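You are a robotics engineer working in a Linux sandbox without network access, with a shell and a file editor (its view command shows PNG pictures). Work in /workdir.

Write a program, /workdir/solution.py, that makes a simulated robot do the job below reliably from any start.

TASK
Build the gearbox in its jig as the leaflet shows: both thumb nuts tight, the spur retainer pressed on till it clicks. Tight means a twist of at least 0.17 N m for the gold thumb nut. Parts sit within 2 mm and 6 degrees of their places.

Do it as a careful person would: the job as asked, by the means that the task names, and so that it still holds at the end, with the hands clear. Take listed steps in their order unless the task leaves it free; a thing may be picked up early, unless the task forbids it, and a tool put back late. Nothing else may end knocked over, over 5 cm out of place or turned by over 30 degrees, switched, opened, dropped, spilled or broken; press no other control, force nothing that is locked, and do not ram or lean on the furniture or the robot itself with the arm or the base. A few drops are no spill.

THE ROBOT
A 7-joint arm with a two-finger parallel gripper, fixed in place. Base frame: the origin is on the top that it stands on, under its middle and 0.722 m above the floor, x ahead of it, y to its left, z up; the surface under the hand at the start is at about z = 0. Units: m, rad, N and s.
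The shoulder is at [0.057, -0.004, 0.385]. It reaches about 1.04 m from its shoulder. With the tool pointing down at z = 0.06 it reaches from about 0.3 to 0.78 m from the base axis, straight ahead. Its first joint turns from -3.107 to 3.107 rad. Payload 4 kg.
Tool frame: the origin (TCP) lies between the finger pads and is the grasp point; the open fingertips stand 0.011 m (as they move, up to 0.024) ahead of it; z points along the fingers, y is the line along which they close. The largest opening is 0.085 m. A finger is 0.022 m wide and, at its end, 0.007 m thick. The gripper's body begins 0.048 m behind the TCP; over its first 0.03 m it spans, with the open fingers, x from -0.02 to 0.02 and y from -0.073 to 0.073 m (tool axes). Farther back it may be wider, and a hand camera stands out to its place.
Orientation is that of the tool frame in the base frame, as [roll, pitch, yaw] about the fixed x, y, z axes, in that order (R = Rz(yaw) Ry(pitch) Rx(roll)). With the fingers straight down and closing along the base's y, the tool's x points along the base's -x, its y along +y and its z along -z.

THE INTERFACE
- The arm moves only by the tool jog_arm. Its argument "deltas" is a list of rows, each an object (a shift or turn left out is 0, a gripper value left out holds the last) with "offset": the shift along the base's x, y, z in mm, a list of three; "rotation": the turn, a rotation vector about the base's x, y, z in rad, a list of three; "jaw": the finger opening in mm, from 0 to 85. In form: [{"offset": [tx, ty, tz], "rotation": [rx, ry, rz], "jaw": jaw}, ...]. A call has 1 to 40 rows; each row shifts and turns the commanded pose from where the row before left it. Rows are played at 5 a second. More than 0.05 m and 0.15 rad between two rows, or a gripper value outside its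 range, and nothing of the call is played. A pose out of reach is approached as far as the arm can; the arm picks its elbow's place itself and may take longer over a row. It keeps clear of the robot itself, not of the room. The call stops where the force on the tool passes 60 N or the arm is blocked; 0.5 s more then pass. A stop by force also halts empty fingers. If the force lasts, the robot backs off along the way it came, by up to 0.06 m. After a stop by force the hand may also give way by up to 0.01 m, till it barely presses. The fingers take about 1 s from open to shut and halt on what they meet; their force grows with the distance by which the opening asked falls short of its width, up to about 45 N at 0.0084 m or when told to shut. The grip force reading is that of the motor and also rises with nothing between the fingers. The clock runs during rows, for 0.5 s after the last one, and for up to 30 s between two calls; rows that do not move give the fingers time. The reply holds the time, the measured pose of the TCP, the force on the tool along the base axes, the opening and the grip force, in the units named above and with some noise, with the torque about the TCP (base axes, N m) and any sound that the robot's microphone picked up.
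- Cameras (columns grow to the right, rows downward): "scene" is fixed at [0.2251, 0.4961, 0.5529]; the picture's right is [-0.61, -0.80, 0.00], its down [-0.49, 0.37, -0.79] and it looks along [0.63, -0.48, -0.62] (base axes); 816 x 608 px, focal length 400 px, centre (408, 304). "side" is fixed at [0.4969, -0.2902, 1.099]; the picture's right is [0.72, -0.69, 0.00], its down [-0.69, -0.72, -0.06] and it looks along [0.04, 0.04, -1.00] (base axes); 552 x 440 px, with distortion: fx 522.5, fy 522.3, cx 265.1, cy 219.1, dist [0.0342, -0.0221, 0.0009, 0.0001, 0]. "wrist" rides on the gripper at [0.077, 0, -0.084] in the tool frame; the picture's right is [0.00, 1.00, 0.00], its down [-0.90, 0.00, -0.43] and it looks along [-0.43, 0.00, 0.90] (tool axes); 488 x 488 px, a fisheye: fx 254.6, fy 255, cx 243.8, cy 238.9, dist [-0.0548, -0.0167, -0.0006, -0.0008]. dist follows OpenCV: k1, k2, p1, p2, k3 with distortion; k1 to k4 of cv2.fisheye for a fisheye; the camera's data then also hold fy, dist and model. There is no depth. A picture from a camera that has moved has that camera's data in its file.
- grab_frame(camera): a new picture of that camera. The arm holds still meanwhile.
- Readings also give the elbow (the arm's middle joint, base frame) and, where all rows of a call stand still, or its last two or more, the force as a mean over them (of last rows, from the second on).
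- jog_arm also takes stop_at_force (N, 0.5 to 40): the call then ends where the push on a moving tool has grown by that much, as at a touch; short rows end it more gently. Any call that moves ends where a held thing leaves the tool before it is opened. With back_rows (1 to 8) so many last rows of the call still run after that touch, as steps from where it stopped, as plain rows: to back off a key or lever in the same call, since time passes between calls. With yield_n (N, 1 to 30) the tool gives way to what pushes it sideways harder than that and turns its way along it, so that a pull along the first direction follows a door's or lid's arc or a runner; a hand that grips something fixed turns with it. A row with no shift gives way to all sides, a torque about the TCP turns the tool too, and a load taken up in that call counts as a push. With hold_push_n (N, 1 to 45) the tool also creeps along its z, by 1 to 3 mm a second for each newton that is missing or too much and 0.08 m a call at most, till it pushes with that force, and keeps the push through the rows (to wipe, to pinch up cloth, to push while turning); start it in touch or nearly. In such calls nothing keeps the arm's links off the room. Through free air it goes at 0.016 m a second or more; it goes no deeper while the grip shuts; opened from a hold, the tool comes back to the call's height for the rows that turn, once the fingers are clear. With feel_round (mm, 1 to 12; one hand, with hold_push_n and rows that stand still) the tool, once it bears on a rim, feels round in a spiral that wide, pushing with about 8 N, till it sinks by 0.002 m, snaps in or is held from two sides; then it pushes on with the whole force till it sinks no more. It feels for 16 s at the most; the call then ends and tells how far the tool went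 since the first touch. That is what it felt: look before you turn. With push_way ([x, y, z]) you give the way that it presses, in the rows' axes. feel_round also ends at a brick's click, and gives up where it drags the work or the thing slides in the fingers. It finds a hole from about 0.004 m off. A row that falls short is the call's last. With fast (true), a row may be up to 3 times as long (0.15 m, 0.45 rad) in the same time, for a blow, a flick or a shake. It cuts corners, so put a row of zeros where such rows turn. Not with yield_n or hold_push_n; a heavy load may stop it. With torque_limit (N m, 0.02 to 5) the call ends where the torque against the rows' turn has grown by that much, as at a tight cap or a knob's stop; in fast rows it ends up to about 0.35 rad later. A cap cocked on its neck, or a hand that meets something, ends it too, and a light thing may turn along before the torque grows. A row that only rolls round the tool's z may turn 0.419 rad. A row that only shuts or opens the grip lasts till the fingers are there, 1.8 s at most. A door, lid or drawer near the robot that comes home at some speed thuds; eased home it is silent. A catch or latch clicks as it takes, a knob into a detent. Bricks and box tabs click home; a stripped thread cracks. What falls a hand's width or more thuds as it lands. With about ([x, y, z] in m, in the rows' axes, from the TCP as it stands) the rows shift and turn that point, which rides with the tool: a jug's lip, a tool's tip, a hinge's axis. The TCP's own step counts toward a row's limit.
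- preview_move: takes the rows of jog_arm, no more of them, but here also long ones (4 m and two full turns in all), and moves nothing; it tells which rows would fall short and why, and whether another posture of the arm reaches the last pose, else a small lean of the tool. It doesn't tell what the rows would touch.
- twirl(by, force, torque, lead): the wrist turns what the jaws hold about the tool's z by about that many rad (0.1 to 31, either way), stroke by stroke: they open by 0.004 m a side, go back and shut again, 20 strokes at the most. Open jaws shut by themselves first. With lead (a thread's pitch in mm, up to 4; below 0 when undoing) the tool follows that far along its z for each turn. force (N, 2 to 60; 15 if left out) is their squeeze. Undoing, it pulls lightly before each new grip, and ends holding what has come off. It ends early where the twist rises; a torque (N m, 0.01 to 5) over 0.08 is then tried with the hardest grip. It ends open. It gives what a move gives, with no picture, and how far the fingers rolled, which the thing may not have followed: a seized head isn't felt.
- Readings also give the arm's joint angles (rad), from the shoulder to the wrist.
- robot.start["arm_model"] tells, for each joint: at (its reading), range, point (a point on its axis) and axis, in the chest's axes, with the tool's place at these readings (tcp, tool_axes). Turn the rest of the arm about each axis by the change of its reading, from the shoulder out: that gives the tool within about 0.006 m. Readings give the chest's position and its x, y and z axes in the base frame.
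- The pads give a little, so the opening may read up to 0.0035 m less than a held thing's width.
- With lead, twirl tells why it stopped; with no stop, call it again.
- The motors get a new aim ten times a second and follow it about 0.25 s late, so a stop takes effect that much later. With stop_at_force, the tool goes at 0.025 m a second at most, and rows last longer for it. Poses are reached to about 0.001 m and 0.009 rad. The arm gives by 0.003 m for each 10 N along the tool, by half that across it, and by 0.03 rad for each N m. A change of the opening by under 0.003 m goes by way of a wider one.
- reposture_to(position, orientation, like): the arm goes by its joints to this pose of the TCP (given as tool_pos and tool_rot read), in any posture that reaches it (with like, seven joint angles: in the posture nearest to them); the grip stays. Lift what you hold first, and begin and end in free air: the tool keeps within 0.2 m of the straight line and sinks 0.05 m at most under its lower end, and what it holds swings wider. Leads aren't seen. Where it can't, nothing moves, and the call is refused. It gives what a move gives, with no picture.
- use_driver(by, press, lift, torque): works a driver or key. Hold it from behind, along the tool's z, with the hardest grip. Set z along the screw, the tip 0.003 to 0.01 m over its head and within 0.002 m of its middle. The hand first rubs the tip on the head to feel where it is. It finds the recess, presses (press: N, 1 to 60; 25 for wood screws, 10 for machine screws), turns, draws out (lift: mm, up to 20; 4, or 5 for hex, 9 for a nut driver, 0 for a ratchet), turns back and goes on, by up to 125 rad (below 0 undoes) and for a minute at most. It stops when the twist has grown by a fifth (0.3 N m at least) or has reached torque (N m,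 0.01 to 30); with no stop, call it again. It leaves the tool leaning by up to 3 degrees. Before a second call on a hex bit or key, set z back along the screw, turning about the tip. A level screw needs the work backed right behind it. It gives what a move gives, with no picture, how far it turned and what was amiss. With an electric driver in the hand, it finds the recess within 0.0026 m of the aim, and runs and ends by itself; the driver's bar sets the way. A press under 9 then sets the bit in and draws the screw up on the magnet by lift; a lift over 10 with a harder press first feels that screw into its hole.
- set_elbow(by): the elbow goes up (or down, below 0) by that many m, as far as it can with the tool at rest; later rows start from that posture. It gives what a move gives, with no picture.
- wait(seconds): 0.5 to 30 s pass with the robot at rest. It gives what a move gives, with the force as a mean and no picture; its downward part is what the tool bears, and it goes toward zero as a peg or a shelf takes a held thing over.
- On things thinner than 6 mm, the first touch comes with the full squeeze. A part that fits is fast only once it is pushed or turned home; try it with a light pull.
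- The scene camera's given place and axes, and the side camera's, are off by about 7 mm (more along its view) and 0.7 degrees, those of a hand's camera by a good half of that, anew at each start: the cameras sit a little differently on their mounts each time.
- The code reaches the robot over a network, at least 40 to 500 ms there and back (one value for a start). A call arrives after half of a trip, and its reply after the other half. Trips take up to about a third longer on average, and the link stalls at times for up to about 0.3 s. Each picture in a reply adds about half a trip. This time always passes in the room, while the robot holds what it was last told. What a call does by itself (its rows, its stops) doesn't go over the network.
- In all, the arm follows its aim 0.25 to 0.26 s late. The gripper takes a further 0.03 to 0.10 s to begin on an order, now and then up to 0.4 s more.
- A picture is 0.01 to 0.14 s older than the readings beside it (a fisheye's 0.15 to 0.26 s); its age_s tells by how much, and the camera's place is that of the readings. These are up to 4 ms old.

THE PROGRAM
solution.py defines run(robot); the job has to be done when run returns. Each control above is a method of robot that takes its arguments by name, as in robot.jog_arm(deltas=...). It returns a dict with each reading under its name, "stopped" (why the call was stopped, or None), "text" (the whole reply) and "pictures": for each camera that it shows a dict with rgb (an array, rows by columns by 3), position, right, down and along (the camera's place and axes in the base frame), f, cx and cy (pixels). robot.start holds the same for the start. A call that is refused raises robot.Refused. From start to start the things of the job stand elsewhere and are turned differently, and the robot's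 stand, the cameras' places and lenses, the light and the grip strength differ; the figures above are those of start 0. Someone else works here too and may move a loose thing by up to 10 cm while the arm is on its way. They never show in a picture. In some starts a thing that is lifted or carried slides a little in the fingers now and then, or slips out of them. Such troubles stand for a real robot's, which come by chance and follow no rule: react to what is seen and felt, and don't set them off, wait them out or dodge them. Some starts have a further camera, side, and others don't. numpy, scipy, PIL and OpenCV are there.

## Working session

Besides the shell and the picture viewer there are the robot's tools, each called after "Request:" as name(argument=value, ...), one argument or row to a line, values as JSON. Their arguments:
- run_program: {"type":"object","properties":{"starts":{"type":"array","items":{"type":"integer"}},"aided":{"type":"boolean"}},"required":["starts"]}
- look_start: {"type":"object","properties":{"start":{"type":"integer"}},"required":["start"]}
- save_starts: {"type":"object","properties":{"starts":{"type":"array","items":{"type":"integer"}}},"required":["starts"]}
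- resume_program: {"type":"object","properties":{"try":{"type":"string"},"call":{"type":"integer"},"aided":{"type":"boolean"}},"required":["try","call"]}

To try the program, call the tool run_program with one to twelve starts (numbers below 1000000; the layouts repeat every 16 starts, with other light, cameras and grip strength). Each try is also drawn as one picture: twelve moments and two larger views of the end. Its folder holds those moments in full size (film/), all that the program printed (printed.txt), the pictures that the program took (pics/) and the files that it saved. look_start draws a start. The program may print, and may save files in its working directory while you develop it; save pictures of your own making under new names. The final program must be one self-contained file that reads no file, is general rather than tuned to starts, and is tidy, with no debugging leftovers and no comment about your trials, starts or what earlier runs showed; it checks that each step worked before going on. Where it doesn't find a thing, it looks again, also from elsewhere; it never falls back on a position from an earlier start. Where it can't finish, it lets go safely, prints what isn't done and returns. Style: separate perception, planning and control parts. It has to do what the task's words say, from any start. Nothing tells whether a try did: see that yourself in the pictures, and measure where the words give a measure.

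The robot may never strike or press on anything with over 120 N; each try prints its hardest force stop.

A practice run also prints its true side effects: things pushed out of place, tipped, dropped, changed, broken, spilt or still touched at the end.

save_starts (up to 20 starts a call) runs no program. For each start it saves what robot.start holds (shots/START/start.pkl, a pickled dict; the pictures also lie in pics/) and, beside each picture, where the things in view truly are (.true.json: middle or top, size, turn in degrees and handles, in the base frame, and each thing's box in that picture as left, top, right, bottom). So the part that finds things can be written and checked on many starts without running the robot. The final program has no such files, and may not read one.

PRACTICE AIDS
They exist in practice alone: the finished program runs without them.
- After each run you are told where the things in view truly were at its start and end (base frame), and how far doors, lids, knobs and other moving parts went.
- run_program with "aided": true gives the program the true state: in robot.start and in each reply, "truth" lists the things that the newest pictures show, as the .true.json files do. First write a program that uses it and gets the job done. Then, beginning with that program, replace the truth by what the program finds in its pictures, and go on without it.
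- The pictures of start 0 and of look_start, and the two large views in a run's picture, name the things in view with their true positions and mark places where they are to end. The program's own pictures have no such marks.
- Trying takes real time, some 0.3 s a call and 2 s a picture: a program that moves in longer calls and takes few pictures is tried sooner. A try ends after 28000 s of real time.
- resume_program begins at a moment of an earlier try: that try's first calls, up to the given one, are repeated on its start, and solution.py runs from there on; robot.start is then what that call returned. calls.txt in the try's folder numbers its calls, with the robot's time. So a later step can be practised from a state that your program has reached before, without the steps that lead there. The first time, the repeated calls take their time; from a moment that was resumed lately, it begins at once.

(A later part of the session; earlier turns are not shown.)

```bash
cd /workdir && cat src/a_head.py src/b_models.py src/c_camera.py
```

```text
"""Builds the leaflet's gearbox in its jig, guided by the hand camera and by touch.

Lengths are in millimetres, angles in radians and forces in newtons.
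The file runs from models over perception, planning and control to the job itself.
"""
import itertools
from dataclasses import dataclass
from functools import cached_property, lru_cache

import cv2
import numpy as np
from scipy import ndimage
from scipy.optimize import least_squares
from scipy.spatial import ConvexHull, cKDTree
from scipy.spatial.transform import Rotation

# ======================================================================================
# Geometry
# ======================================================================================

X, Y, UP = np.eye(3)


def wrap(angle):
    return (angle + np.pi) % (2 * np.pi) - np.pi


def norm(v):
    return np.linalg.norm(v, axis=-1)


def unit(v):
    return v / (norm(v)[..., None] + 1e-12)


def rot(vector):
    return Rotation.from_rotvec(vector).as_matrix()


def rotvec(matrix):
    return Rotation.from_matrix(matrix).as_rotvec()


def bearing_of(v):
    return np.arctan2(v[1], v[0])


def spokes(count):
    """Evenly spread level unit vectors."""
    angle = np.arange(count) * 2 * np.pi / count
    return np.c_[np.cos(angle), np.sin(angle), np.zeros(count)]


class Pose:
    """A rigid frame; `a @ b` chains frames and `a(points)` maps points out of it."""

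    def __init__(self, p=(0, 0, 0), R=np.eye(3)):
        self.p, self.R = np.array(p, float), np.array(R, float)

    def __matmul__(self, other):
        return Pose(self(other.p), self.R @ other.R)

    def __call__(self, points):
        return np.asarray(points, float) @ self.R.T + self.p

    def local(self, points):
        return (np.asarray(points, float) - self.p) @ self.R

    def inverse(self):
        return Pose(-self.p @ self.R, self.R.T)

    def shifted(self, offset):
        return Pose(self.p + offset, self.R)

    def turned(self, vector, about):
        turn = rot(vector)
        return Pose(about + turn @ (self.p - about), turn @ self.R)

    def angle_to(self, other):
        return np.arccos(np.clip(((self.R * other.R).sum() - 1) / 2, -1, 1))

    def is_near(self, other, distance, angle):
        return norm(self.p - other.p) < distance and self.angle_to(other) < angle

    @property
    def yaw(self):
        return bearing_of(self.R[:, 0])

    @property
    def axis(self):
        return self.R[:, 2]

    @property
    def tilt(self):
        return np.arccos(np.clip(self.R[2, 2], -1, 1))


def level_pose(x, y, z, yaw=0.0):
    return Pose((x, y, z), rot(yaw * UP))


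def attitude(heading, lean=0.0):
    """Tool axes: camera side toward `heading`, fingers swung from the vertical toward it by `lean`."""
    return rot(heading * UP) @ np.diag([1.0, -1.0, -1.0]) @ rot(lean * Y)


def along_polygon(corners, spacing):
    """Evenly spaced points of a counter-clockwise polygon, and its outward normals there."""
    sides = np.roll(corners, -1, 0) - corners
    starts = np.r_[0, np.cumsum(norm(sides))]
    at = np.arange(spacing / 2, starts[-1], spacing)
    side = np.searchsorted(starts, at) - 1
    way = unit(sides)[side]
    return corners[side] + way * (at - starts[side])[:, None], np.c_[way[:, 1], -way[:, 0]]


def polygon_distance(points, corners):
    """Signed distance of points from a convex counter-clockwise polygon."""
    way = unit(np.roll(corners, -1, 0) - corners)
    outward = np.c_[way[:, 1], -way[:, 0]]
    return (points[..., :2] @ outward.T - (corners * outward).sum(1)).max(-1)


def rectangle(length, width):
    return np.array([[1, -1], [1, 1], [-1, 1], [-1, -1]]) * [length / 2, width / 2]


def at_height(points, z):
    return np.concatenate([points[..., :2], np.full(points.shape[:-1] + (1,), float(z))], -1)


def joined(clouds):
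    return np.concatenate([np.zeros((0, 3)), *clouds])


def distances(points, cloud):
    """From each point to the nearest one of a cloud."""
    return cKDTree(cloud).query(points)[0]


def prism_points(corners, low, high, spacing):
    """Points on the top and the sides of an upright prism."""
    grid = np.stack(np.meshgrid(*map(np.arange, corners.min(0), corners.max(0), (spacing, spacing))), -1)
    rim = np.r_[along_polygon(corners, spacing)[0], corners]
    return np.concatenate([at_height(grid[polygon_distance(grid, corners) < 0], high)]
                          + [at_height(rim, z) for z in np.arange(high, low, -spacing)])


def cylinder_points(radius, low, high, spacing):
    """Points all over an upright cylinder."""
    def ring(r, z):
        return spokes(int(2 * np.pi * r / spacing) + 3) * r + z * UP
    levels = np.linspace(low, high, int((high - low) / spacing) + 2)
    return np.concatenate([ring(radius, z) for z in levels]
                          + [ring(r, z) for r in np.arange(radius - spacing, 0, -spacing) for z in (low, high)])


# ======================================================================================
# Models: the kit and the robot
# ======================================================================================

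HALF_OUTLINE = np.array([[85.5, 1.9], [84.4, 5.2], [81.2, 7.9], [42.3, 28.0], [33.1, 29.5],
                         [-42.7, 17.0], [-78.1, 8.9], [-82.6, 7.2], [-85.4, 2.7]])
OUTLINE = np.r_[HALF_OUTLINE, HALF_OUTLINE[::-1] * [1, -1]]   # of case, cover and the line on the jig
JIG_PLATE, JIG_HEIGHT = rectangle(222, 94), 12.0
JIG_PINS = [(x, y * side, 0) for x, y in ((-91, 0), (-58, 17), (62, 24), (91, 0)) for side in (-1, 1)]
JIG_CLOUD = joined([prism_points(JIG_PLATE, -JIG_HEIGHT, 0, 4.5), *(cylinder_points(4, 0, 8, 4) + p for p in JIG_PINS)])
RACK_PLATE, RACK_HEIGHT, RACK_BOSSES = rectangle(175, 58), 5.0, (-55, 0, 55)
SHAFT_X, IDLER_X, DIFF_X, STUD_X = -34.0, -7.0, 33.0, 77.0     # stations along the case
CASE_TOP, BOSS_TOP, STUD_TOP, COVER_HEIGHT = 9.0, 17.0, 51.0, 27.0


@dataclass(frozen=True)
class Body:
    """An upright cylinder in a part's frame or, with no radius, the OUTLINE prism.

    `cue` tells how its inside differs from its outside in a picture: a colour ("-" before it where
    the colour is outside), "dark", "light" or just "edge". `rings` are (radius, cue) on its end faces.
    """
    radius: float
    low: float
    high: float
    cue: str
    rings: tuple = ()
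    x: float = 0.0
    teeth: float = 0.0          # how far they stand out of the radius
    hollow: bool = False

    @cached_property
    def rim(self):
        """Points round the body at z = 0, and the outward normals there."""
        if not self.radius:
            return tuple(at_height(flat, 0) for flat in along_polygon(OUTLINE, 4.0))
        outward = spokes(int(max(16, 2.4 * self.radius)))
        return outward * self.radius + self.x * X, outward

    def hides(self, points, eye):
        """Which points lie behind the body, seen from `eye`."""
        rim, outward = self.rim
        normals = np.r_[outward[::2], [UP, -UP]]
        limits = np.r_[(rim * outward).sum(1)[::2] - 0.03 * self.radius, self.high, -self.low] - 0.2
        closing = (eye - points) @ normals.T + 1e-9
        crossing = (limits - points @ normals.T) / closing
        return np.where(closing < 0, crossing, 0).max(1) < np.where(closing > 0, crossing, 1).min(1)


@dataclass(frozen=True)
class Hold:
    """A place for the fingers: two upright lines on a part, `width` apart, from `low` to `high`."""
    width: float
    low: float
    high: float
    tips: tuple                 # heights for the fingertips over the part's foot, the best first
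    x: float = 0.0
    sides: int = 1              # from how many sides a part that isn't round can be taken here


@dataclass(frozen=True, eq=False)
class Kind:
    """A kind of part. Its frame has the origin under its middle and z up, as it is built in."""
    name: str
    colour: str
    bodies: tuple
    holds: tuple
    reversible: bool = False    # the same either way up

    @cached_property
    def height(self):
        return max(body.high for body in self.bodies)

    @cached_property
    def is_round(self):
        return all(body.radius for body in self.bodies)

    @cached_property
    def widest(self):
        return max(self.bodies, key=lambda body: body.radius or np.inf)

    @cached_property
    def radius(self):
        return self.widest.radius + self.widest.teeth or OUTLINE.max()

    @cached_property
    def middle(self):
        return (self.widest.low + self.widest.high) / 2 * UP

    @cached_property
    def lying_tilt(self):
        """The tilt of its axis when it has fallen over."""
        top = self.bodies[-1]
        return np.pi / 2 + np.arctan2(self.widest.radius - top.radius, top.high - self.widest.high)

    @cached_property
    def cloud(self):
        return np.concatenate([cylinder_points(b.radius + b.teeth, b.low, b.high, 3.5) + b.x * X if b.radius
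                               else prism_points(OUTLINE, -0.1, b.high, 4.5) for b in self.bodies])


CASE = Kind("gearbox case", "", (
    Body(0, 0, CASE_TOP, "edge"),
    Body(14.1, CASE_TOP, 12.8, "light", ((11.6, "dark"),), SHAFT_X),
    Body(17.1, CASE_TOP, 12.8, "light", ((14.6, "dark"),), DIFF_X),
    Body(8, CASE_TOP, BOSS_TOP, "light", ((4.0, "dark"),), IDLER_X),
    *(Body(3, CASE_TOP, STUD_TOP, "edge", (), x) for x in (-STUD_X, STUD_X))),
    (Hold(16, CASE_TOP, BOSS_TOP, (10.2,), IDLER_X, 24), Hold(59, 0, CASE_TOP, (1.5,), 31, 2)))
COVER = Kind("gearbox cover", "blue", (
    Body(0, 0, COVER_HEIGHT, "blue"),
    Body(14.2, COVER_HEIGHT, 31, "edge", (), SHAFT_X, hollow=True),
    Body(17.2, COVER_HEIGHT, 31, "edge", (), DIFF_X, hollow=True),
    *(Body(radius, COVER_HEIGHT, COVER_HEIGHT, "dark", (), x)
      for x, radius in ((-STUD_X, 3), (SHAFT_X, 5.4), (DIFF_X, 7.3), (STUD_X, 3)))),
    (Hold(59, 0, COVER_HEIGHT, (5, 15), 31, 2),))
BLUE_BEARING = Kind("large blue bearing", "cyan", (
    Body(14, 0, 8, "edge", ((11.8, "cyan"), (8.0, "-cyan"), (6.4, "dark"))),), (Hold(28, 0, 8, (3.6, 1.5)),), True)
RED_BEARING = Kind("small red bearing", "red", (
    Body(11, 0, 8, "edge", ((9.1, "red"), (5.7, "-red"), (3.9, "dark"))),), (Hold(22, 0, 8, (3.6, 1.5)),), True)
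PIN = Kind("idler pin", "", (Body(4, 0, 22, "edge"),), (Hold(8, 0, 22, (9.5, 14, 1.5)),), True)
IDLER = Kind("idler gear", "", (
    Body(15.1, 0, 12, "light", ((3.7, "dark"),), teeth=0.9),), (Hold(31, 0, 12, (2, 7)),), True)
DIFF = Kind("differential gear", "black", (
    Body(6, 0, 8, "edge"), Body(23.2, 8, 20, "black", teeth=1.0), Body(6, 20, 42, "edge")),
    (Hold(12, 20, 42, (24,)), Hold(47, 8, 20, (6,))))
SHAFT = Kind("top shaft", "black", (
    Body(4, 0, 8, "edge"), Body(10.6, 8, 20, "black", teeth=0.8), Body(4, 20, 62, "edge")),
    (Hold(8, 20, 62, (35, 24, 48)),))
NUT = Kind("gold thumb nut", "gold", (
    Body(10.6, 0, 12, "gold", ((2.7, "dark"),), teeth=0.5),), (Hold(22, 0, 12, (3,)),), True)
SLIPPER = Kind("slipper plate", "orange", (Body(19, 0, 8, "orange", ((3.7, "dark"),)),), (Hold(38, 0, 8, (1.5,)),))
SPUR = Kind("yellow spur gear", "yellow", (
    Body(26.6, 0, 8, "yellow", ((3.7, "dark"),), teeth=0.9),), (Hold(53, 0, 8, (1.5,)),), True)
RETAINER = Kind("spur retainer", "purple", (Body(7.9, 0, 14, "purple", teeth=0.5),), (Hold(16.5, 0, 14, (3,)),))


@dataclass(frozen=True, eq=False)
class Step:
    """A part's place: its station along the case and the height of its foot over the jig."""
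    kind: Kind
    x: float
    z: float
    entry: float                # how far over its place it first meets other parts
    hosts: tuple = ()           # the earlier steps whose parts centre it, from the top down


STEPS = (Step(CASE, 0, 0, 9),
         Step(BLUE_BEARING, DIFF_X, 9, 4, (0,)), Step(RED_BEARING, SHAFT_X, 9, 4, (0,)),
         Step(PIN, IDLER_X, 9, 8, (0,)), Step(IDLER, IDLER_X, 17, 14, (0,)),
         Step(DIFF, DIFF_X, 9, 12, (1,)), Step(SHAFT, SHAFT_X, 9, 12, (2,)),
         Step(COVER, 0, 9, 62, (0,)),
         Step(NUT, STUD_X, 36, 15, (7,)), Step(NUT, -STUD_X, 36, 15, (7,)),
         Step(BLUE_BEARING, DIFF_X, 36, 15, (5, 7)), Step(RED_BEARING, SHAFT_X, 36, 35, (6, 7)),
         Step(SLIPPER, SHAFT_X, 44, 27, (11,)), Step(SPUR, SHAFT_X, 52, 19, (12,)),
         Step(RETAINER, SHAFT_X, 60, 11, (13,)))

LEAFLET_WIDTH = 422.0
CEILING = 280.0                                                # nothing on the table stands taller
SHOULDER = np.array([60.0, 0.0, 385.0])
UPPER_ARM, FOREARM, HAND = 421.0, 314.5, 310.0
OPEN, PAD_HALF_WIDTH = 85.0, 11.0
NOMINAL_MOUNT = Pose((77, 0, -84), rot(-0.445 * Y) @ rot(np.pi / 2 * UP))
ROBOT_STAND = joined([prism_points(rectangle(220, 345) + [17, 45], 65, 102, 12), cylinder_points(108, 0, 65, 15),
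                      cylinder_points(50, 100, 400, 15) + at_height(SHOULDER, 0),
                      cylinder_points(30, 100, 400, 15) + [-55, 170, 0]])
ROBOT_MARGIN = joined([cylinder_points(140, 200, 750, 30) + at_height(SHOULDER, 0),     # where the arm won't go
                       cylinder_points(90, 100, 750, 30) + [-55, 170, 0]])


def tip_reach(opening):
    """How far the fingertips stand ahead of the TCP."""
    return np.interp(opening, [0, 10, 20, 30, 40, 50, 60, 70, 85],
                     [24.0, 24.4, 24.2, 23.5, 22.4, 20.8, 18.9, 16.2, 10.9])


def hand_boxes(opening, closing_to=None):
    """The hand as boxes (low corner, high corner) in the tool frame, from the fingertips back."""
    inner = opening if closing_to is None else closing_to
    gap, half, tip, heel = inner / 2, opening / 2, tip_reach(inner), -70 - 0.28 * opening
    links = zip(np.linspace(half + 31, min(61 + half / 4, 67), 4)[1:], np.linspace(tip - 53, heel + 5, 4))
    finger = np.array([[[-11, gap, tip - 9], [11, half + 7.5, tip]],
                       [[-11, gap, tip - 42], [11, half + 14, tip - 7]],
                       [[-19, gap, heel], [19, half + 31, tip - 41]],
                       *([[-14, gap, heel], [14, y, z]] for y, z in links)])
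    body = [[[-20, -46, -100], [20, 46, -50]], [[-39, -39, -240], [39, 39, -95]],
            [[-57, -22, -132], [-35, 22, -81]], [[35, -17, -130], [108, 17, -78]],
            [[35, -47, -177], [82, 47, -133]], [[-55, -55, -360], [55, 55, -240]]]
    return np.r_[np.stack([finger, np.sort(finger * [1, -1, 1], axis=1)], 1).reshape(-1, 2, 3), body]


HAND_CLEARANCES = np.r_[[1.5] * 12, [6.0] * 6]                  # for each of these boxes


# ======================================================================================
# Perception: pictures and the camera's calibration
# ======================================================================================

# For each colour: its hue and the spread of it in degrees, and the least saturation that counts.
HUES = {"red": (4, 20, 0.08), "orange": (27.5, 12, 0.15), "gold": (43, 18, 0.15), "yellow": (54, 12, 0.17),
        "cyan": (193, 22, 0.08), "blue": (218, 18, 0.2), "purple": (272, 32, 0.1)}


def sample(image, pixels):
    """Bilinear look-up at pixel positions of any shape; zero outside the picture."""
    flat = pixels.reshape(-1, 2).astype(np.float32)
    grid = np.r_[flat, np.zeros((-len(flat) % 1024 or 1024, 2), np.float32)].reshape(-1, 1024, 2)
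    values = cv2.remap(image, grid, None, cv2.INTER_LINEAR).reshape((-1,) + image.shape[2:])
    return values[:len(flat)].reshape(pixels.shape[:-1] + image.shape[2:])


def blur(image, sigma):
    return cv2.GaussianBlur(image, (0, 0), sigma)


def ramp(value, zero, one):
    return np.clip((value - zero) / (one - zero), 0, 1)


def likeness(image, colour):
    """How much each pixel of a white-balanced picture has a colour, from 0 to 1."""
    hue, saturation, value = cv2.split(cv2.cvtColor(image, cv2.COLOR_RGB2HSV))
    saturation = saturation * value / (value + 0.08)
    if colour == "black":
        return ramp(value, 0.62, 0.25) * ramp(saturation, 0.45, 0.25)
    middle, spread, least = HUES[colour]
    return ramp(abs((hue - middle + 180) % 360 - 180), spread, spread / 2) * ramp(saturation, least, least + 0.45)


class Camera:
    """The hand's fisheye camera and its place on the tool."""

    def __init__(self, picture):
        self.focal = np.array([picture["f"], picture["fy"]])
        self.centre = np.array([picture["cx"], picture["cy"]])
        self.poly = np.r_[np.asarray(picture["dist"])[::-1], 1.0]
        self.mount = NOMINAL_MOUNT
        rows, columns = picture["rgb"].shape[:2]
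        self.pixel_rays = self.rays(np.stack(np.meshgrid(np.arange(columns), np.arange(rows)), -1))
        self.masks = {}

    def remount(self, mount):
        self.mount, self.masks = mount, {}

    def project(self, points):
        off_axis = np.hypot(points[..., 0], points[..., 1]) + 1e-9
        angle = np.minimum(np.arctan2(off_axis, points[..., 2]), 1.45)
        scale = angle * np.polyval(self.poly, angle * angle) / off_axis
        return self.centre + self.focal * points[..., :2] * scale[..., None]

    def rays(self, pixels):
        flat = (pixels - self.centre) / self.focal
        angle = bent = norm(flat) + 1e-9
        for _ in range(8):
            angle = np.minimum(bent / np.polyval(self.poly, angle * angle), 1.5)
        return np.concatenate([flat * (np.sin(angle) / bent)[..., None], np.cos(angle)[..., None]], -1)

    def behind_hand(self, points, opening, margin=0.0):
        """Which points (tool frame) the fingers or the palm hide."""
        eye = self.mount.p
        step = 1 / (points - eye + 1e-9)
        hidden = np.zeros(points.shape[:-1], bool)
        for low, high in hand_boxes(opening)[:-4]:
            a, b = (low - margin - eye) * step, (high + margin - eye) * step
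            enter, leave = np.minimum(a, b).max(-1), np.maximum(a, b).min(-1)
            hidden |= (enter < leave) & (enter < 1) & (leave > 0)
        return hidden

    def clear_pixels(self, opening):
        """1 where a picture shows the room, 0 on the hand and outside the lens."""
        key = round(opening)
        if key not in self.masks:
            hand = self.behind_hand(self.mount(self.pixel_rays * 1000), opening, 2.0)
            self.masks[key] = ((self.pixel_rays[..., 2] > np.cos(1.08)) & ~hand).astype(np.float32)
        return self.masks[key]


class View:
    """One picture with the tool pose at which it was taken."""

    def __init__(self, camera, rgb, tool, opening):
        self.camera, self.rgb, self.tool, self.opening = camera, rgb, tool, opening

    @property
    def pose(self):
        return self.tool @ self.camera.mount

    @property
    def clear(self):
        return self.camera.clear_pixels(self.opening)

    @cached_property
    def shade(self):
        """Logarithm of the brightness."""
        return np.log(self.rgb.mean(2, dtype=np.float32) + 20)

    @property
    def balanced(self):
        """The picture scaled so that the table is a neutral 1."""
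        pixels = self.rgb[::4, ::4][self.clear[::4, ::4] > 0]
        light = pixels[(pixels.min(1) >= np.median(pixels.min(1)))]
        unclipped = light[light.max(1) < 250]
        return self.rgb / np.median(unclipped if len(unclipped) > 100 else light, 0).astype(np.float32)

    @lru_cache(maxsize=16)
    def layer(self, colour):
        return blur(likeness(self.balanced, colour) if colour else self.shade, 0.6)

    def project(self, points):
        return self.camera.project(self.pose.local(points))

    def sees(self, points):
        return sample(self.clear, self.project(points)) > 0.99

    def on_level(self, pixels, z):
        """Where the rays of these pixels meet the level z."""
        pose = self.pose
        rays = self.camera.rays(pixels) @ pose.R.T
        return pose.p + rays * ((z - pose.p[2]) / np.minimum(rays[..., 2], -1e-3))[..., None]


class Chart:
    """A square grid of cells over the table."""

    def __init__(self, centre, half, cell):
        self.cell = cell
        ticks = np.arange(-half, half + cell / 2, cell)
        self.xy = np.stack(np.meshgrid(ticks, ticks), -1) + centre[:2]

    def pixels(self, view, z):
        return view.project(at_height(self.xy, z))

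    def slopes(self, view, z):
        """The view's edges on the level z, as vectors toward the light side with lengths up to 1."""
        pixels = self.pixels(view, z)
        shade = blur(sample(blur(view.shade, 0.7), pixels), 0.8)
        slope = np.stack(np.gradient(shade)[::-1], -1)
        clear = cv2.erode(sample(view.clear, pixels), np.ones((5, 5))) > 0.99
        return slope / (norm(slope)[..., None] + 0.04) * clear[..., None]

    def marks(self, points):
        """1 on the cells that the points fall into."""
        edges = [np.r_[ticks, ticks[-1] + self.cell] - self.cell / 2 for ticks in (self.xy[:, 0, 1], self.xy[0, :, 0])]
        return np.float32(np.histogram2d(points[:, 1], points[:, 0], edges)[0] > 0)

    def match(self, field, corners, yaws):
        """For each cell, the best score and yaw of a polygon: along marks, or darker than the table on slopes."""
        points, normals = along_polygon(corners, self.cell)
        half = int(norm(points).max() / self.cell) + 2
        layers = cv2.split(blur(np.float32(field), 1.0))
        best, best_yaw = np.full(field.shape[:2], -np.inf), np.zeros(field.shape[:2])
        for yaw in yaws:
            turn = rot(yaw * UP)[:2, :2]
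            column, row = (np.round(points @ turn.T / self.cell).astype(int) + half).T
            kernel = np.zeros((2 * half + 1, 2 * half + 1, len(layers)), np.float32)
            np.add.at(kernel, (row, column), (normals @ turn.T if len(layers) > 1 else 1) / len(points))
            score = sum(cv2.filter2D(layer, -1, kernel[..., index], borderType=cv2.BORDER_CONSTANT)
                        for index, layer in enumerate(layers))
            best_yaw[score > best], best = yaw, np.maximum(best, score)
        return best, best_yaw

    def peaks(self, score, yaws=None, z=0.0, count=1, apart=20.0):
        """Level poses at the highest peaks of a score."""
        row, column = np.nonzero((score == ndimage.maximum_filter(score, int(2 * apart / self.cell))) & (score > 0))
        order = np.argsort(-score[row, column])[:count]
        return [level_pose(*self.xy[cell], z, 0.0 if yaws is None else yaws[cell])
                for cell in zip(row[order], column[order])]


def thin_light_lines(view):
    """Sub-pixel points on the middles of thin light lines."""
    gx, gy, xx, xy, yy = (ndimage.gaussian_filter(view.shade, 1.0, order=order, truncate=6)
                          for order in ((0, 1), (1, 0), (0, 2), (1, 1), (2, 0)))
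    bend = (xx + yy) / 2 - np.hypot((xx - yy) / 2, xy)
    angle = 0.5 * np.arctan2(2 * xy, xx - yy) + np.pi / 2
    across = np.stack([np.cos(angle), np.sin(angle)], -1)
    step = -across * ((gx * across[..., 0] + gy * across[..., 1]) / np.minimum(bend, -1e-9))[..., None]
    row, column = np.nonzero((bend < -0.02) & (abs(step).max(-1) <= 0.55) & (view.clear > 0))
    return np.c_[column, row] + step[row, column]


def trace_outline(view, pixels, jig):
    """Follows the white outline near a guess of the jig: the share of it seen, its pixels, a better guess."""
    points = jig.local(view.on_level(pixels, JIG_HEIGHT))
    near = abs(polygon_distance(points, OUTLINE)) < 14
    pixels, points = pixels[near], points[near]

    def moved(x, chosen):
        return level_pose(x[0], x[1], 0, x[2] / 80).local(chosen) * (1 + x[3] / 80)

    x = np.zeros(4)
    for gate in (9.0, 5.0, 2.5, 1.2):
        close = abs(polygon_distance(moved(x, points), OUTLINE)) < gate
        if close.sum() < 40:
            return 0.0, pixels[:0], jig
        x = least_squares(lambda x: polygon_distance(moved(x, points[close]), OUTLINE), x,
                          loss="cauchy", f_scale=gate / 3).x
    close = abs(polygon_distance(moved(x, points), OUTLINE)) < 0.7
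    gaps = cKDTree(moved(x, points[close])[:, :2]).query(along_polygon(OUTLINE, 3.0)[0])[0]
    return np.mean(gaps < 2.0), pixels[close], jig @ level_pose(x[0], x[1], 0, x[2] / 80)


def spot_jig(view, guess=None):
    """Looks for the jig's plate and then for the outline on it; gives what trace_outline gives."""
    guesses, turns = [guess], np.radians([-3, 0, 3])
    if guess is None:
        chart = Chart(view.pose.p, 560, 3.0)
        plates = chart.match(chart.slopes(view, JIG_HEIGHT), JIG_PLATE, np.radians(np.arange(0, 180, 4)))
        guesses, turns = chart.peaks(*plates, count=3, apart=60), np.radians(np.r_[-12:13:3, 168:193:3])
    pixels = thin_light_lines(view)
    traces = [(0.0, pixels[:0], guess)]
    for rough in guesses:
        chart = Chart(rough.p, 150, 2.0)
        lines = chart.match(chart.marks(view.on_level(pixels, JIG_HEIGHT)), OUTLINE, rough.yaw + turns)
        traces += [trace_outline(view, pixels, pose) for pose in chart.peaks(*lines, JIG_HEIGHT, 2, 8)]
    return max(traces, key=lambda trace: trace[0])


def calibrate(camera, traces, jig):
    """Fits the camera's mount and the jig's pose to outlines (view, pixels); also gives the misfit."""
    rays = [(view.tool, camera.rays(pixels[::2])) for view, pixels in traces]

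    def unpack(x):
        return NOMINAL_MOUNT @ Pose(x[:3], rot(x[3:6] / 500)), jig @ level_pose(x[6], x[7], 0, x[8] / 100)

    def misfits(x):
        mount, plate = unpack(x)
        errors = []
        for tool, ray in rays:
            eye = plate.inverse() @ tool @ mount
            way = ray @ eye.R.T
            errors.append(polygon_distance(eye.p - way * (eye.p[2] / way[:, 2:]), OUTLINE) * 150 / eye.p[2])
        return np.concatenate(errors + [0.15 * x[:6]])

    fit = least_squares(misfits, least_squares(misfits, np.zeros(9)).x, loss="soft_l1", f_scale=0.3, max_nfev=20)
    return (*unpack(fit.x), np.median(abs(fit.fun)))
```

```bash
cd /workdir && cat src/e_fit.py
```

```text
# ======================================================================================
# Perception: fitting a part's model to pictures
# ======================================================================================


@dataclass(eq=False)
class Part:
    kind: Kind
    pose: Pose = None
    score: float = 0.0          # how well the pictures bore this pose out, up to about 1
    disturbed: bool = False     # it fell or was let go, so it may lie anyhow

    @property
    def middle(self):
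        return self.pose(self.kind.middle)

    @property
    def cloud(self):
        return self.pose(self.kind.cloud)

    def hides(self, points, eye):
        points, eye = self.pose.local(points), self.pose.local(eye)
        return np.any([body.hides(points, eye) for body in self.kind.bodies if not body.hollow], 0)


def contours(kind, eye):
    """The edges of a part as seen from `eye` in its frame: (cue, points, tangents, outward normals)."""
    for body in kind.bodies:
        rim, outward = body.rim
        along, facing = np.cross(UP, outward), ((eye - rim) * outward).sum(1) > 0
        for z, face_shows in ((body.high, eye[2] > body.high), (body.low, eye[2] < body.low)):
            if not face_shows and body.low < body.high:
                yield body.cue.replace("light", "edge"), rim[facing] + z * UP, along[facing], outward[facing]
            elif face_shows:
                shown = ~facing | (body.cue in ("edge", "dark", "light"))
                yield body.cue, rim[shown] + z * UP, along[shown], outward[shown]
                for radius, cue in body.rings:
                    ways = spokes(int(max(16, 2.4 * radius)))
                    yield cue, ways * radius + [body.x, 0, z], np.cross(UP, ways), ways
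        if body.radius:
            toward = at_height(eye - body.x * X, 0)
            heights = np.arange(body.low + 1, body.high, 2.5)[:, None]
            for side in (-1, 1):
                way = rot(side * np.arccos(min(body.radius / (norm(toward) + 1e-9), 1)) * UP) @ unit(toward)
                yield (body.cue.replace("light", "edge"), way * body.radius + body.x * X + heights * UP,
                       0 * heights + UP, 0 * heights + way)


def agreement(cue, step):
    """How well the step from outside to inside an edge bears out its cue."""
    if cue in ("edge", "dark", "light"):
        contrast = step / (abs(step) + 0.15)
        return {"edge": abs(contrast), "dark": -contrast, "light": contrast}[cue]
    return -step if cue[0] == "-" else step


class Probes:
    """Pairs of pixels across a part's edges, which rate many small moves of the part at once.

    A move is a weighted sum of `freedoms`: rows of a shift and a turn about the part's middle.
    """

    def __init__(self, part, views, freedoms, slack=0.0, blockers=()):
        self.groups, expected = [], 0.0
        for view in views:
            eye = view.pose.p
            edges = list(contours(part.kind, part.pose.local(eye)))
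            cues = np.concatenate([[cue] * len(points) for cue, points, _, _ in edges if len(points)])
            points, along, outward = (np.concatenate([edge[i] for edge in edges]) @ part.pose.R.T for i in (1, 2, 3))
            points = points + part.pose.p
            across = np.cross(along, unit(points - eye))
            weight = norm(across) * np.where(cues == "edge", 0.5, 1.0)
            for other in (part, *blockers):
                weight[other.hides(points, eye)] = 0
            span = np.maximum(1.1 * norm(points - eye) / view.camera.focal[0],
                              np.where(cues == part.kind.widest.cue, part.kind.widest.teeth, 0)) + slack
            across = unit(across) * (np.sign((across * outward).sum(1)) * span)[:, None]
            shifts = freedoms[:, None, :3] + np.cross(freedoms[:, None, 3:], points - part.middle)
            flow = (view.project(points + 0.01 * shifts) - view.project(points)) * 100
            pairs = view.project(np.stack([points - across, points + across]))
            expected += weight.sum()
            weight *= view.sees(points)
            for cue in sorted(set(cues[weight > 0])):
                used = (cues == cue) & (weight > 0)
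                layer = view.layer("" if cue in ("edge", "dark", "light") else cue.lstrip("-"))
                self.groups.append((cue, layer, np.float32(pairs[:, used]), np.float32(flow[:, used]), weight[used]))
        self.total = max(sum(group[-1].sum() for group in self.groups), 0.4 * expected, 1.0)

    def rate(self, moves):
        scores = np.zeros(len(moves))
        for cue, layer, pairs, flow, weight in self.groups:
            inside, outside = sample(layer, pairs[:, None] + np.tensordot(np.float32(moves), flow, 1))
            scores += agreement(cue, inside - outside) @ weight
        return scores / self.total


def freedoms_of(shifts=(), turns=()):
    return np.array([np.r_[shift, 0, 0, 0] for shift in shifts] + [np.r_[0, 0, 0, turn] for turn in turns])


def moved(part, move, score):
    return Part(part.kind, part.pose.turned(move[3:], part.middle).shifted(move[:3]), score)


def scan(part, views, reach, step, blockers=(), ways=(X, Y)):
    """The best pose on a grid of shifts."""
    ticks = np.arange(-round(reach / step), round(reach / step) + 1) * step
    moves, freedoms = np.stack(np.meshgrid(ticks, ticks), -1).reshape(-1, 2), freedoms_of(ways)
    scores = Probes(part, views, freedoms, 0.3 * step, blockers).rate(moves)
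    return moved(part, moves[scores.argmax()] @ freedoms, scores.max())


def refine(part, views, freedoms, blockers=()):
    """The best pose within a few lengths of each freedom, by drawing ever closer round the best moves."""
    random = np.random.default_rng(0)
    probes = Probes(part, views, freedoms, 0.0, blockers)
    mean, spread = np.zeros(len(freedoms)), np.eye(len(freedoms))
    for _ in range(5 + len(freedoms)):
        draws = random.multivariate_normal(0 * mean, spread, 25 * len(freedoms))
        moves = mean + np.r_[draws, -draws]
        best = moves[np.argsort(0.002 * norm(moves) ** 2 - probes.rate(moves))[:len(moves) // 7]]
        mean, spread = best.mean(0), 0.15 * spread + (best - mean).T @ (best - mean) / len(best)
    return moved(part, mean @ freedoms, probes.rate(mean[None])[0])


def level_freedoms(kind):
    return freedoms_of([X, Y], [] if kind.is_round else [0.02 * UP])


def best_of(fits):
    return max(fits, key=lambda fit: fit.score)


def prominence(part, views):
    """How much better the model fits in its place than beside it."""
    beside = spokes(12)[:, :2] * min(part.kind.radius + 10, 25)
    return part.score - max(Probes(part, views, freedoms_of([X, Y])).rate(beside).mean(), 0)


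def nearest_views(views, point, count):
    return sorted((view for view in views if view.sees(point)), key=lambda view: norm(view.pose.p - point))[:count]


def fit_level(part, views, reach, blockers=()):
    """The part's best place within `reach`, at its present height and tilt."""
    step = max(min(norm(view.pose.p - part.middle) for view in views) / 170, reach / 14)
    turns = [0.0] if part.kind.is_round else np.linspace(-1, 1, 5) * reach / 150
    rough = best_of(scan(Part(part.kind, part.pose.turned(turn * UP, part.middle)), views, reach, step, blockers)
                    for turn in turns)
    return refine(rough, views, level_freedoms(part.kind), blockers)


def resting(kind, place, bearing, tilt):
    """The part with its middle over a place, tipped toward a bearing and touching the level of that place."""
    axes = rot(bearing * UP) @ rot(tilt * Y)
    return Part(kind, Pose(at_height(place - axes @ kind.middle, place[2] - (kind.cloud @ axes[2]).min()), axes))


def fit_tipped(kind, place, views, reach, blockers=()):
    """The best pose of a round part that leans on something or lies on its side."""
    def rough(tilts):
        guesses = [resting(kind, place, bearing_of(way), tilt) for tilt in tilts
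                   for way in spokes(int(6 + kind.height * np.sin(tilt) / 2.5))]
        return sorted((scan(guess, views, reach, reach / 8, blockers) for guess in guesses),
                      key=lambda fit: -fit.score)[:3]

    swivel = freedoms_of([X, Y], [3 / max(kind.radius, kind.height) * UP])
    lying = best_of(refine(refine(fit, views, 1.5 * swivel, blockers), views, swivel, blockers)
                    for fit in rough([kind.lying_tilt]))
    leaning = best_of(fit_freely(fit, views, blockers) for fit in rough([0.4, 0.8]))
    lying.score, leaning.score = lying.score - 0.02, leaning.score - 0.06   # with more freedom, chance fits better
    return best_of([lying, leaning])


def fit_freely(part, views, blockers=()):
    """Refines a pose in place, height and tilt, which takes views from more than one side."""
    turns = part.pose.R.T[:2 if part.kind.is_round else 3] * 2 / max(part.kind.radius, 0.6 * part.kind.height)
    for scale in (1.5, 0.7):
        part = refine(part, views, scale * freedoms_of(np.eye(3), turns), blockers)
    return part


def fit_held(part, view, pinch):
    """The pose of a part between the fingers, which may have slid across the pads or swung about `pinch`."""
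    across, closing, along = view.tool.R.T

    def swing(turn):
        return np.r_[np.cross(turn, part.middle - pinch), turn]

    freedoms = [*freedoms_of([across]), *([] if part.kind.is_round else [swing(0.015 * part.pose.axis)])]
    steady = refine(part, [view], 0.7 * np.array(freedoms))
    freedoms += [*freedoms_of([along]), swing(2 / max(part.kind.radius, 0.6 * part.kind.height) * closing)]
    slid = refine(refine(part, [view], 2.5 * np.array(freedoms)), [view], np.array(freedoms))
    return slid if slid.score > 1.15 * steady.score + 0.02 else steady
```

```bash
cd /workdir && cat src/g_survey.py
```

```text
# ======================================================================================
# Perception: finding things on the table
# ======================================================================================

LIKELY, CERTAIN = 0.27, 0.4     # scores of a fit


def stereo_points(first, second):
    """Points of the room that can be matched between two pictures a small sideways step apart."""
    strength = abs(np.gradient(blur(first.shade, 1.0), axis=1)) * cv2.erode(first.clear, np.ones((15, 15)))
    row, column = np.nonzero((strength == ndimage.maximum_filter(strength, 5)) & (strength > 0.025))
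    pixels = np.c_[column, row][::len(row) // 1500 + 1]
    rays, nearness = first.camera.rays(pixels) @ first.pose.R.T, np.linspace(1 / 3000, 1 / 90, 140)
    window = np.stack(np.meshgrid(np.arange(-6, 7, 1.5), np.arange(-4, 5, 2)), -1).reshape(-1, 2)

    def patches(view, centres):
        values = sample(view.layer(""), centres[:, None] + window)
        return unit(values - values.mean(1, keepdims=True))

    wanted = patches(first, pixels)
    likes = np.stack([(wanted * patches(second, second.project(first.pose.p + rays / near))).sum(1)
                      for near in nearness], 1)
    best = np.clip(likes.argmax(1), 1, len(nearness) - 2)
    before, peak, after = (likes[np.arange(len(best)), best + step] for step in (-1, 0, 1))
    rival = np.where(abs(np.arange(len(nearness)) - best[:, None]) > 4, likes, -1).max(1)
    exact = best + 0.5 * (after - before) / (2 * peak - before - after + 1e-9)
    points = first.pose.p + rays / np.interp(exact, np.arange(len(nearness)), nearness)[:, None]
    return points[(peak > 0.88) & (1 - rival > 2.5 * (1 - peak) + 0.02) & second.sees(points)]


def find_sheet(points):
    """The largest steep flat sheet among points, as a cloud from the table up, or None."""
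    if len(points) < 30:
        return None
    a, b, c = points[np.random.default_rng(0).integers(len(points), size=(3, 1500))]
    normals = unit(np.cross(b - a, c - a))
    votes = (abs(points @ normals.T - (a * normals).sum(1)) < 6) & (abs(abs(normals[:, 2]) - 0.45) < 0.3)
    best = votes.sum(0).argmax()
    members, across = points[votes[:, best]], unit(np.cross(UP, normals[best]))
    members = members[np.argsort(members @ across)]
    members = max(np.split(members, np.flatnonzero(np.diff(members @ across) > 70) + 1), key=len)
    if len(members) < 30 or np.ptp(members[:, 2]) < 70:
        return None
    normal = np.linalg.svd(members - members.mean(0), full_matrices=False)[2][-1]
    across = unit(np.cross(UP, normal))
    sheet = Pose(members.mean(0) + 5 * UP, np.c_[across, np.cross(normal, across), normal])
    ends = np.sort(sheet.local(members)[:, 0])[[1, -2]]
    ends += np.clip(LEAFLET_WIDTH - np.ptp(ends), 3, 30) * np.array([-1, 1])
    slope = (np.array([0, CEILING]) - sheet.p[2]) / sheet.R[2, 1]
    grid = np.stack(np.meshgrid(np.linspace(*ends, 40), np.linspace(*slope, 36)), -1).reshape(-1, 2)
    return sheet(at_height(grid, 0))


def find_obstacles(pairs):
    """A cloud on the leaflets and on whatever else stands taller than the parts."""
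    def tall(points):
        return points[(points[:, 2] > 72) & (points[:, 2] < CEILING) & (norm(points - SHOULDER) < 1250)
                      & (distances(points, ROBOT_STAND) > 50)]

    groups, clouds = [tall(stereo_points(*pair)) for pair in pairs], []
    while (sheet := find_sheet(joined(groups))) is not None:
        clouds.append(sheet)
        groups = [points[distances(points, sheet) > 50] for points in groups]
    seen_twice = joined(a[distances(a, b) < 20] for a, b in itertools.permutations(groups, 2))
    for top in np.unique(np.round(seen_twice / 12) * 12, axis=0):
        clouds.append(cylinder_points(12, 0, top[2] + 18, 12) + at_height(top, 0))
    return joined(clouds)


def table_pixels(view, obstacles):
    """1 where a view shows neither the hand nor an obstacle, fading toward them."""
    mask = np.uint8(np.pad(view.clear[1:-1, 1:-1], 1))
    for pixel, distance in zip(view.project(obstacles).astype(int).tolist(), norm(obstacles - view.pose.p)):
        cv2.circle(mask, pixel, int(8 * view.camera.focal[0] / distance) + 1, 0, -1)
    return ramp(cv2.distanceTransform(mask, cv2.DIST_L2, 3), 1, 25)


class Mosaic(Chart):
    """The table from above, blended from several views."""

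    LEVEL = 10.0

    def __init__(self, views, obstacles, centre, half):
        super().__init__(centre, half, 2.0)
        total, weights = 0.0, 1e-9
        for view in views:
            pixels = self.pixels(view, self.LEVEL)
            weight = sample(table_pixels(view, joined([obstacles, ROBOT_STAND])), pixels)
            weight *= (300 / norm(at_height(self.xy, 0) - view.pose.p)) ** 3
            shade = sample(view.shade, pixels)
            layers = np.dstack([sample(view.balanced, pixels) - 1, self.slopes(view, self.LEVEL),
                                shade - blur(shade, 12 / self.cell)])
            total, weights = total + np.float32(layers * weight[..., None]), weights + np.float32(weight)
        tint, self.edges, self.detail = np.split(total / weights[..., None], [3, 5], -1)
        self.image = tint + 1

    def blobs(self, colour, radius):
        """For each cell, how much it is the middle of a patch of that colour and size."""
        layer = likeness(self.image, colour)
        return blur(layer, 0.7 * radius / self.cell) - blur(layer, 1.6 * radius / self.cell) - 0.01

    @cached_property
    def specks(self):
        """For each cell, how much it is the middle of a small dark spot."""
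        (yy, xy), (_, xx) = map(np.gradient, np.gradient(blur(self.detail, 3.5 / self.cell)))
        return ((xx + yy) / 2 - 0.7 * np.hypot((xx - yy) / 2, xy)) / self.cell ** 2 - 0.0004

    def candidates(self, kind, vacant, count):
        """Rough poses where a part of this kind might be, the likeliest first."""
        if kind.is_round:
            score = self.blobs(kind.colour, kind.radius) if kind.colour else self.specks
            return self.peaks(score * vacant, count=count, apart=max(kind.radius, 10))
        edges = self.edges
        if kind.colour:
            edges = -np.stack(np.gradient(blur(likeness(self.image, kind.colour), 3 / self.cell))[::-1], -1)
        score, yaws = self.match(edges * ndimage.minimum_filter(vacant, 5)[..., None], OUTLINE,
                                 np.radians(np.arange(0, 360, 5)))
        return self.peaks(score * vacant, yaws, count=min(count, 4), apart=40)


def find_rack(mosaic, jig):
    """A cloud for the low plate with three bosses that stands near the jig, if there is one."""
    score, yaws = mosaic.match(mosaic.edges, RACK_PLATE, np.radians(np.arange(0, 180, 3)))
    score *= polygon_distance(jig.local(at_height(mosaic.xy, 0)), JIG_PLATE) > 20
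    bosses = [cylinder_points(13, 0, 16, 4) + x * X for x in RACK_BOSSES]
    return joined(rack(joined([prism_points(RACK_PLATE, 0, RACK_HEIGHT, 4.5), *bosses]))
                  for rack in mosaic.peaks(score - 0.25, yaws))


def find_bare_table(mosaic, things):
    """Points of plain table within the ring of the things that stand on it."""
    plain = ndimage.minimum_filter((abs(mosaic.image - 1) < 0.35).all(-1) & (abs(mosaic.detail[..., 0]) < 0.15), 25)
    points = mosaic.xy[::6, ::6][plain[::6, ::6]]
    return at_height(points[polygon_distance(points, things[ConvexHull(things[:, :2]).vertices, :2]) < -25], 0)


class Bench:
    """All that is known about the table."""

    def __init__(self, kinds):
        self.jig = None
        self.fixtures = self.obstacles = self.bare_table = joined([])
        self.parts = [Part(kind) for kind in kinds]
        self.built = []

    def others(self, part=None):
        return [other for other in self.parts if other is not part and other.pose is not None]

    def neighbours(self, part, place):
        return [other for other in self.others(part) if norm(other.middle - place) < other.kind.radius + 70]

    def cloud(self, without=None):
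        return joined([self.fixtures, self.obstacles, *(other.cloud for other in self.others(without))])

    def levels_under(self, part, place):
        """Heights at which the part may have come to rest near a place."""
        cloud = self.cloud(part)
        gaps = norm((cloud - place)[:, :2])
        tops = [cloud[gaps < reach, 2].max(initial=0) for reach in (4, part.kind.radius)]
        return sorted({0, *np.round(tops), *[JIG_HEIGHT] * bool(max(tops) > JIG_HEIGHT)})

    def has_room_for(self, fit, part):
        """Whether a fit of the part keeps out of the other things."""
        core = fit.cloud + 0.25 * (fit.middle - fit.cloud)
        return (np.mean(distances(core, self.cloud(part)) < 3.5) < 0.3
                and all(np.mean(other.hides(core, fit.middle + 1000 * UP)) < 0.5 for other in self.others(part)))

    def best_fit(self, part, guess, views, reach):
        """The part's best pose near a guess, standing or not; a score of 0 where there is no room for it."""
        kind, place = part.kind, guess.middle
        blockers = self.neighbours(part, place)
        levels = self.levels_under(part, place) if part.disturbed else [0]
        fits = [fit_level(Part(kind, level_pose(*place[:2], z, guess.pose.yaw)), views, reach, blockers)
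                for z in levels]
        if best_of(fits).score < CERTAIN or guess.pose.tilt > 0.05:
            if kind.is_round:
                fits += [fit_tipped(kind, at_height(place, z), views, reach + 4, blockers) for z in levels[:3]]
            else:
                free = fit_freely(fit_freely(best_of(fits), views, blockers), views, blockers)
                fits.append(Part(kind, free.pose, free.score - 0.06))
        return best_of(Part(kind, fit.pose, fit.score * self.has_room_for(fit, part)) for fit in fits)

    def sightings(self, part, mosaic, views):
        """Fits of the part at the places of a mosaic that suggest it, the most convincing first."""
        kind = part.kind
        taken = joined([self.obstacles, *(other.cloud for other in self.others(part)
                                          if other not in self.built or not part.disturbed)])
        if not kind.colour and not part.disturbed:
            taken = joined([taken, self.fixtures])
        vacant = cv2.morphologyEx(mosaic.marks(taken), cv2.MORPH_CLOSE, np.ones((5, 5))) == 0
        company, found = joined([self.fixtures, *(other.cloud for other in self.others(part))])[::20], []
        for pose in mosaic.candidates(kind, vacant, 8 if kind.colour else 40):
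            witnesses = nearest_views(views, pose.p, 3)
            if not witnesses:
                continue
            levels = self.levels_under(part, pose.p) if part.disturbed else [0]
            fit = best_of(fit_level(Part(kind, pose.shifted(z * UP)), witnesses, 8 + kind.radius / 8) for z in levels)
            if kind.is_round and 0.15 < fit.score < 0.35 and (kind.colour or part.disturbed):
                fit = best_of([fit, fit_tipped(kind, pose.p, witnesses, 10)])
            if self.has_room_for(fit, part):
                remoteness = ramp(distances(fit.middle, company), 90, 250) * (kind.colour not in HUES)
                found.append(Part(kind, fit.pose, prominence(fit, witnesses) * (1 - 0.5 * remoteness)))
        return sorted((fit for fit in found if fit.score > 0.12), key=lambda fit: -fit.score)
```

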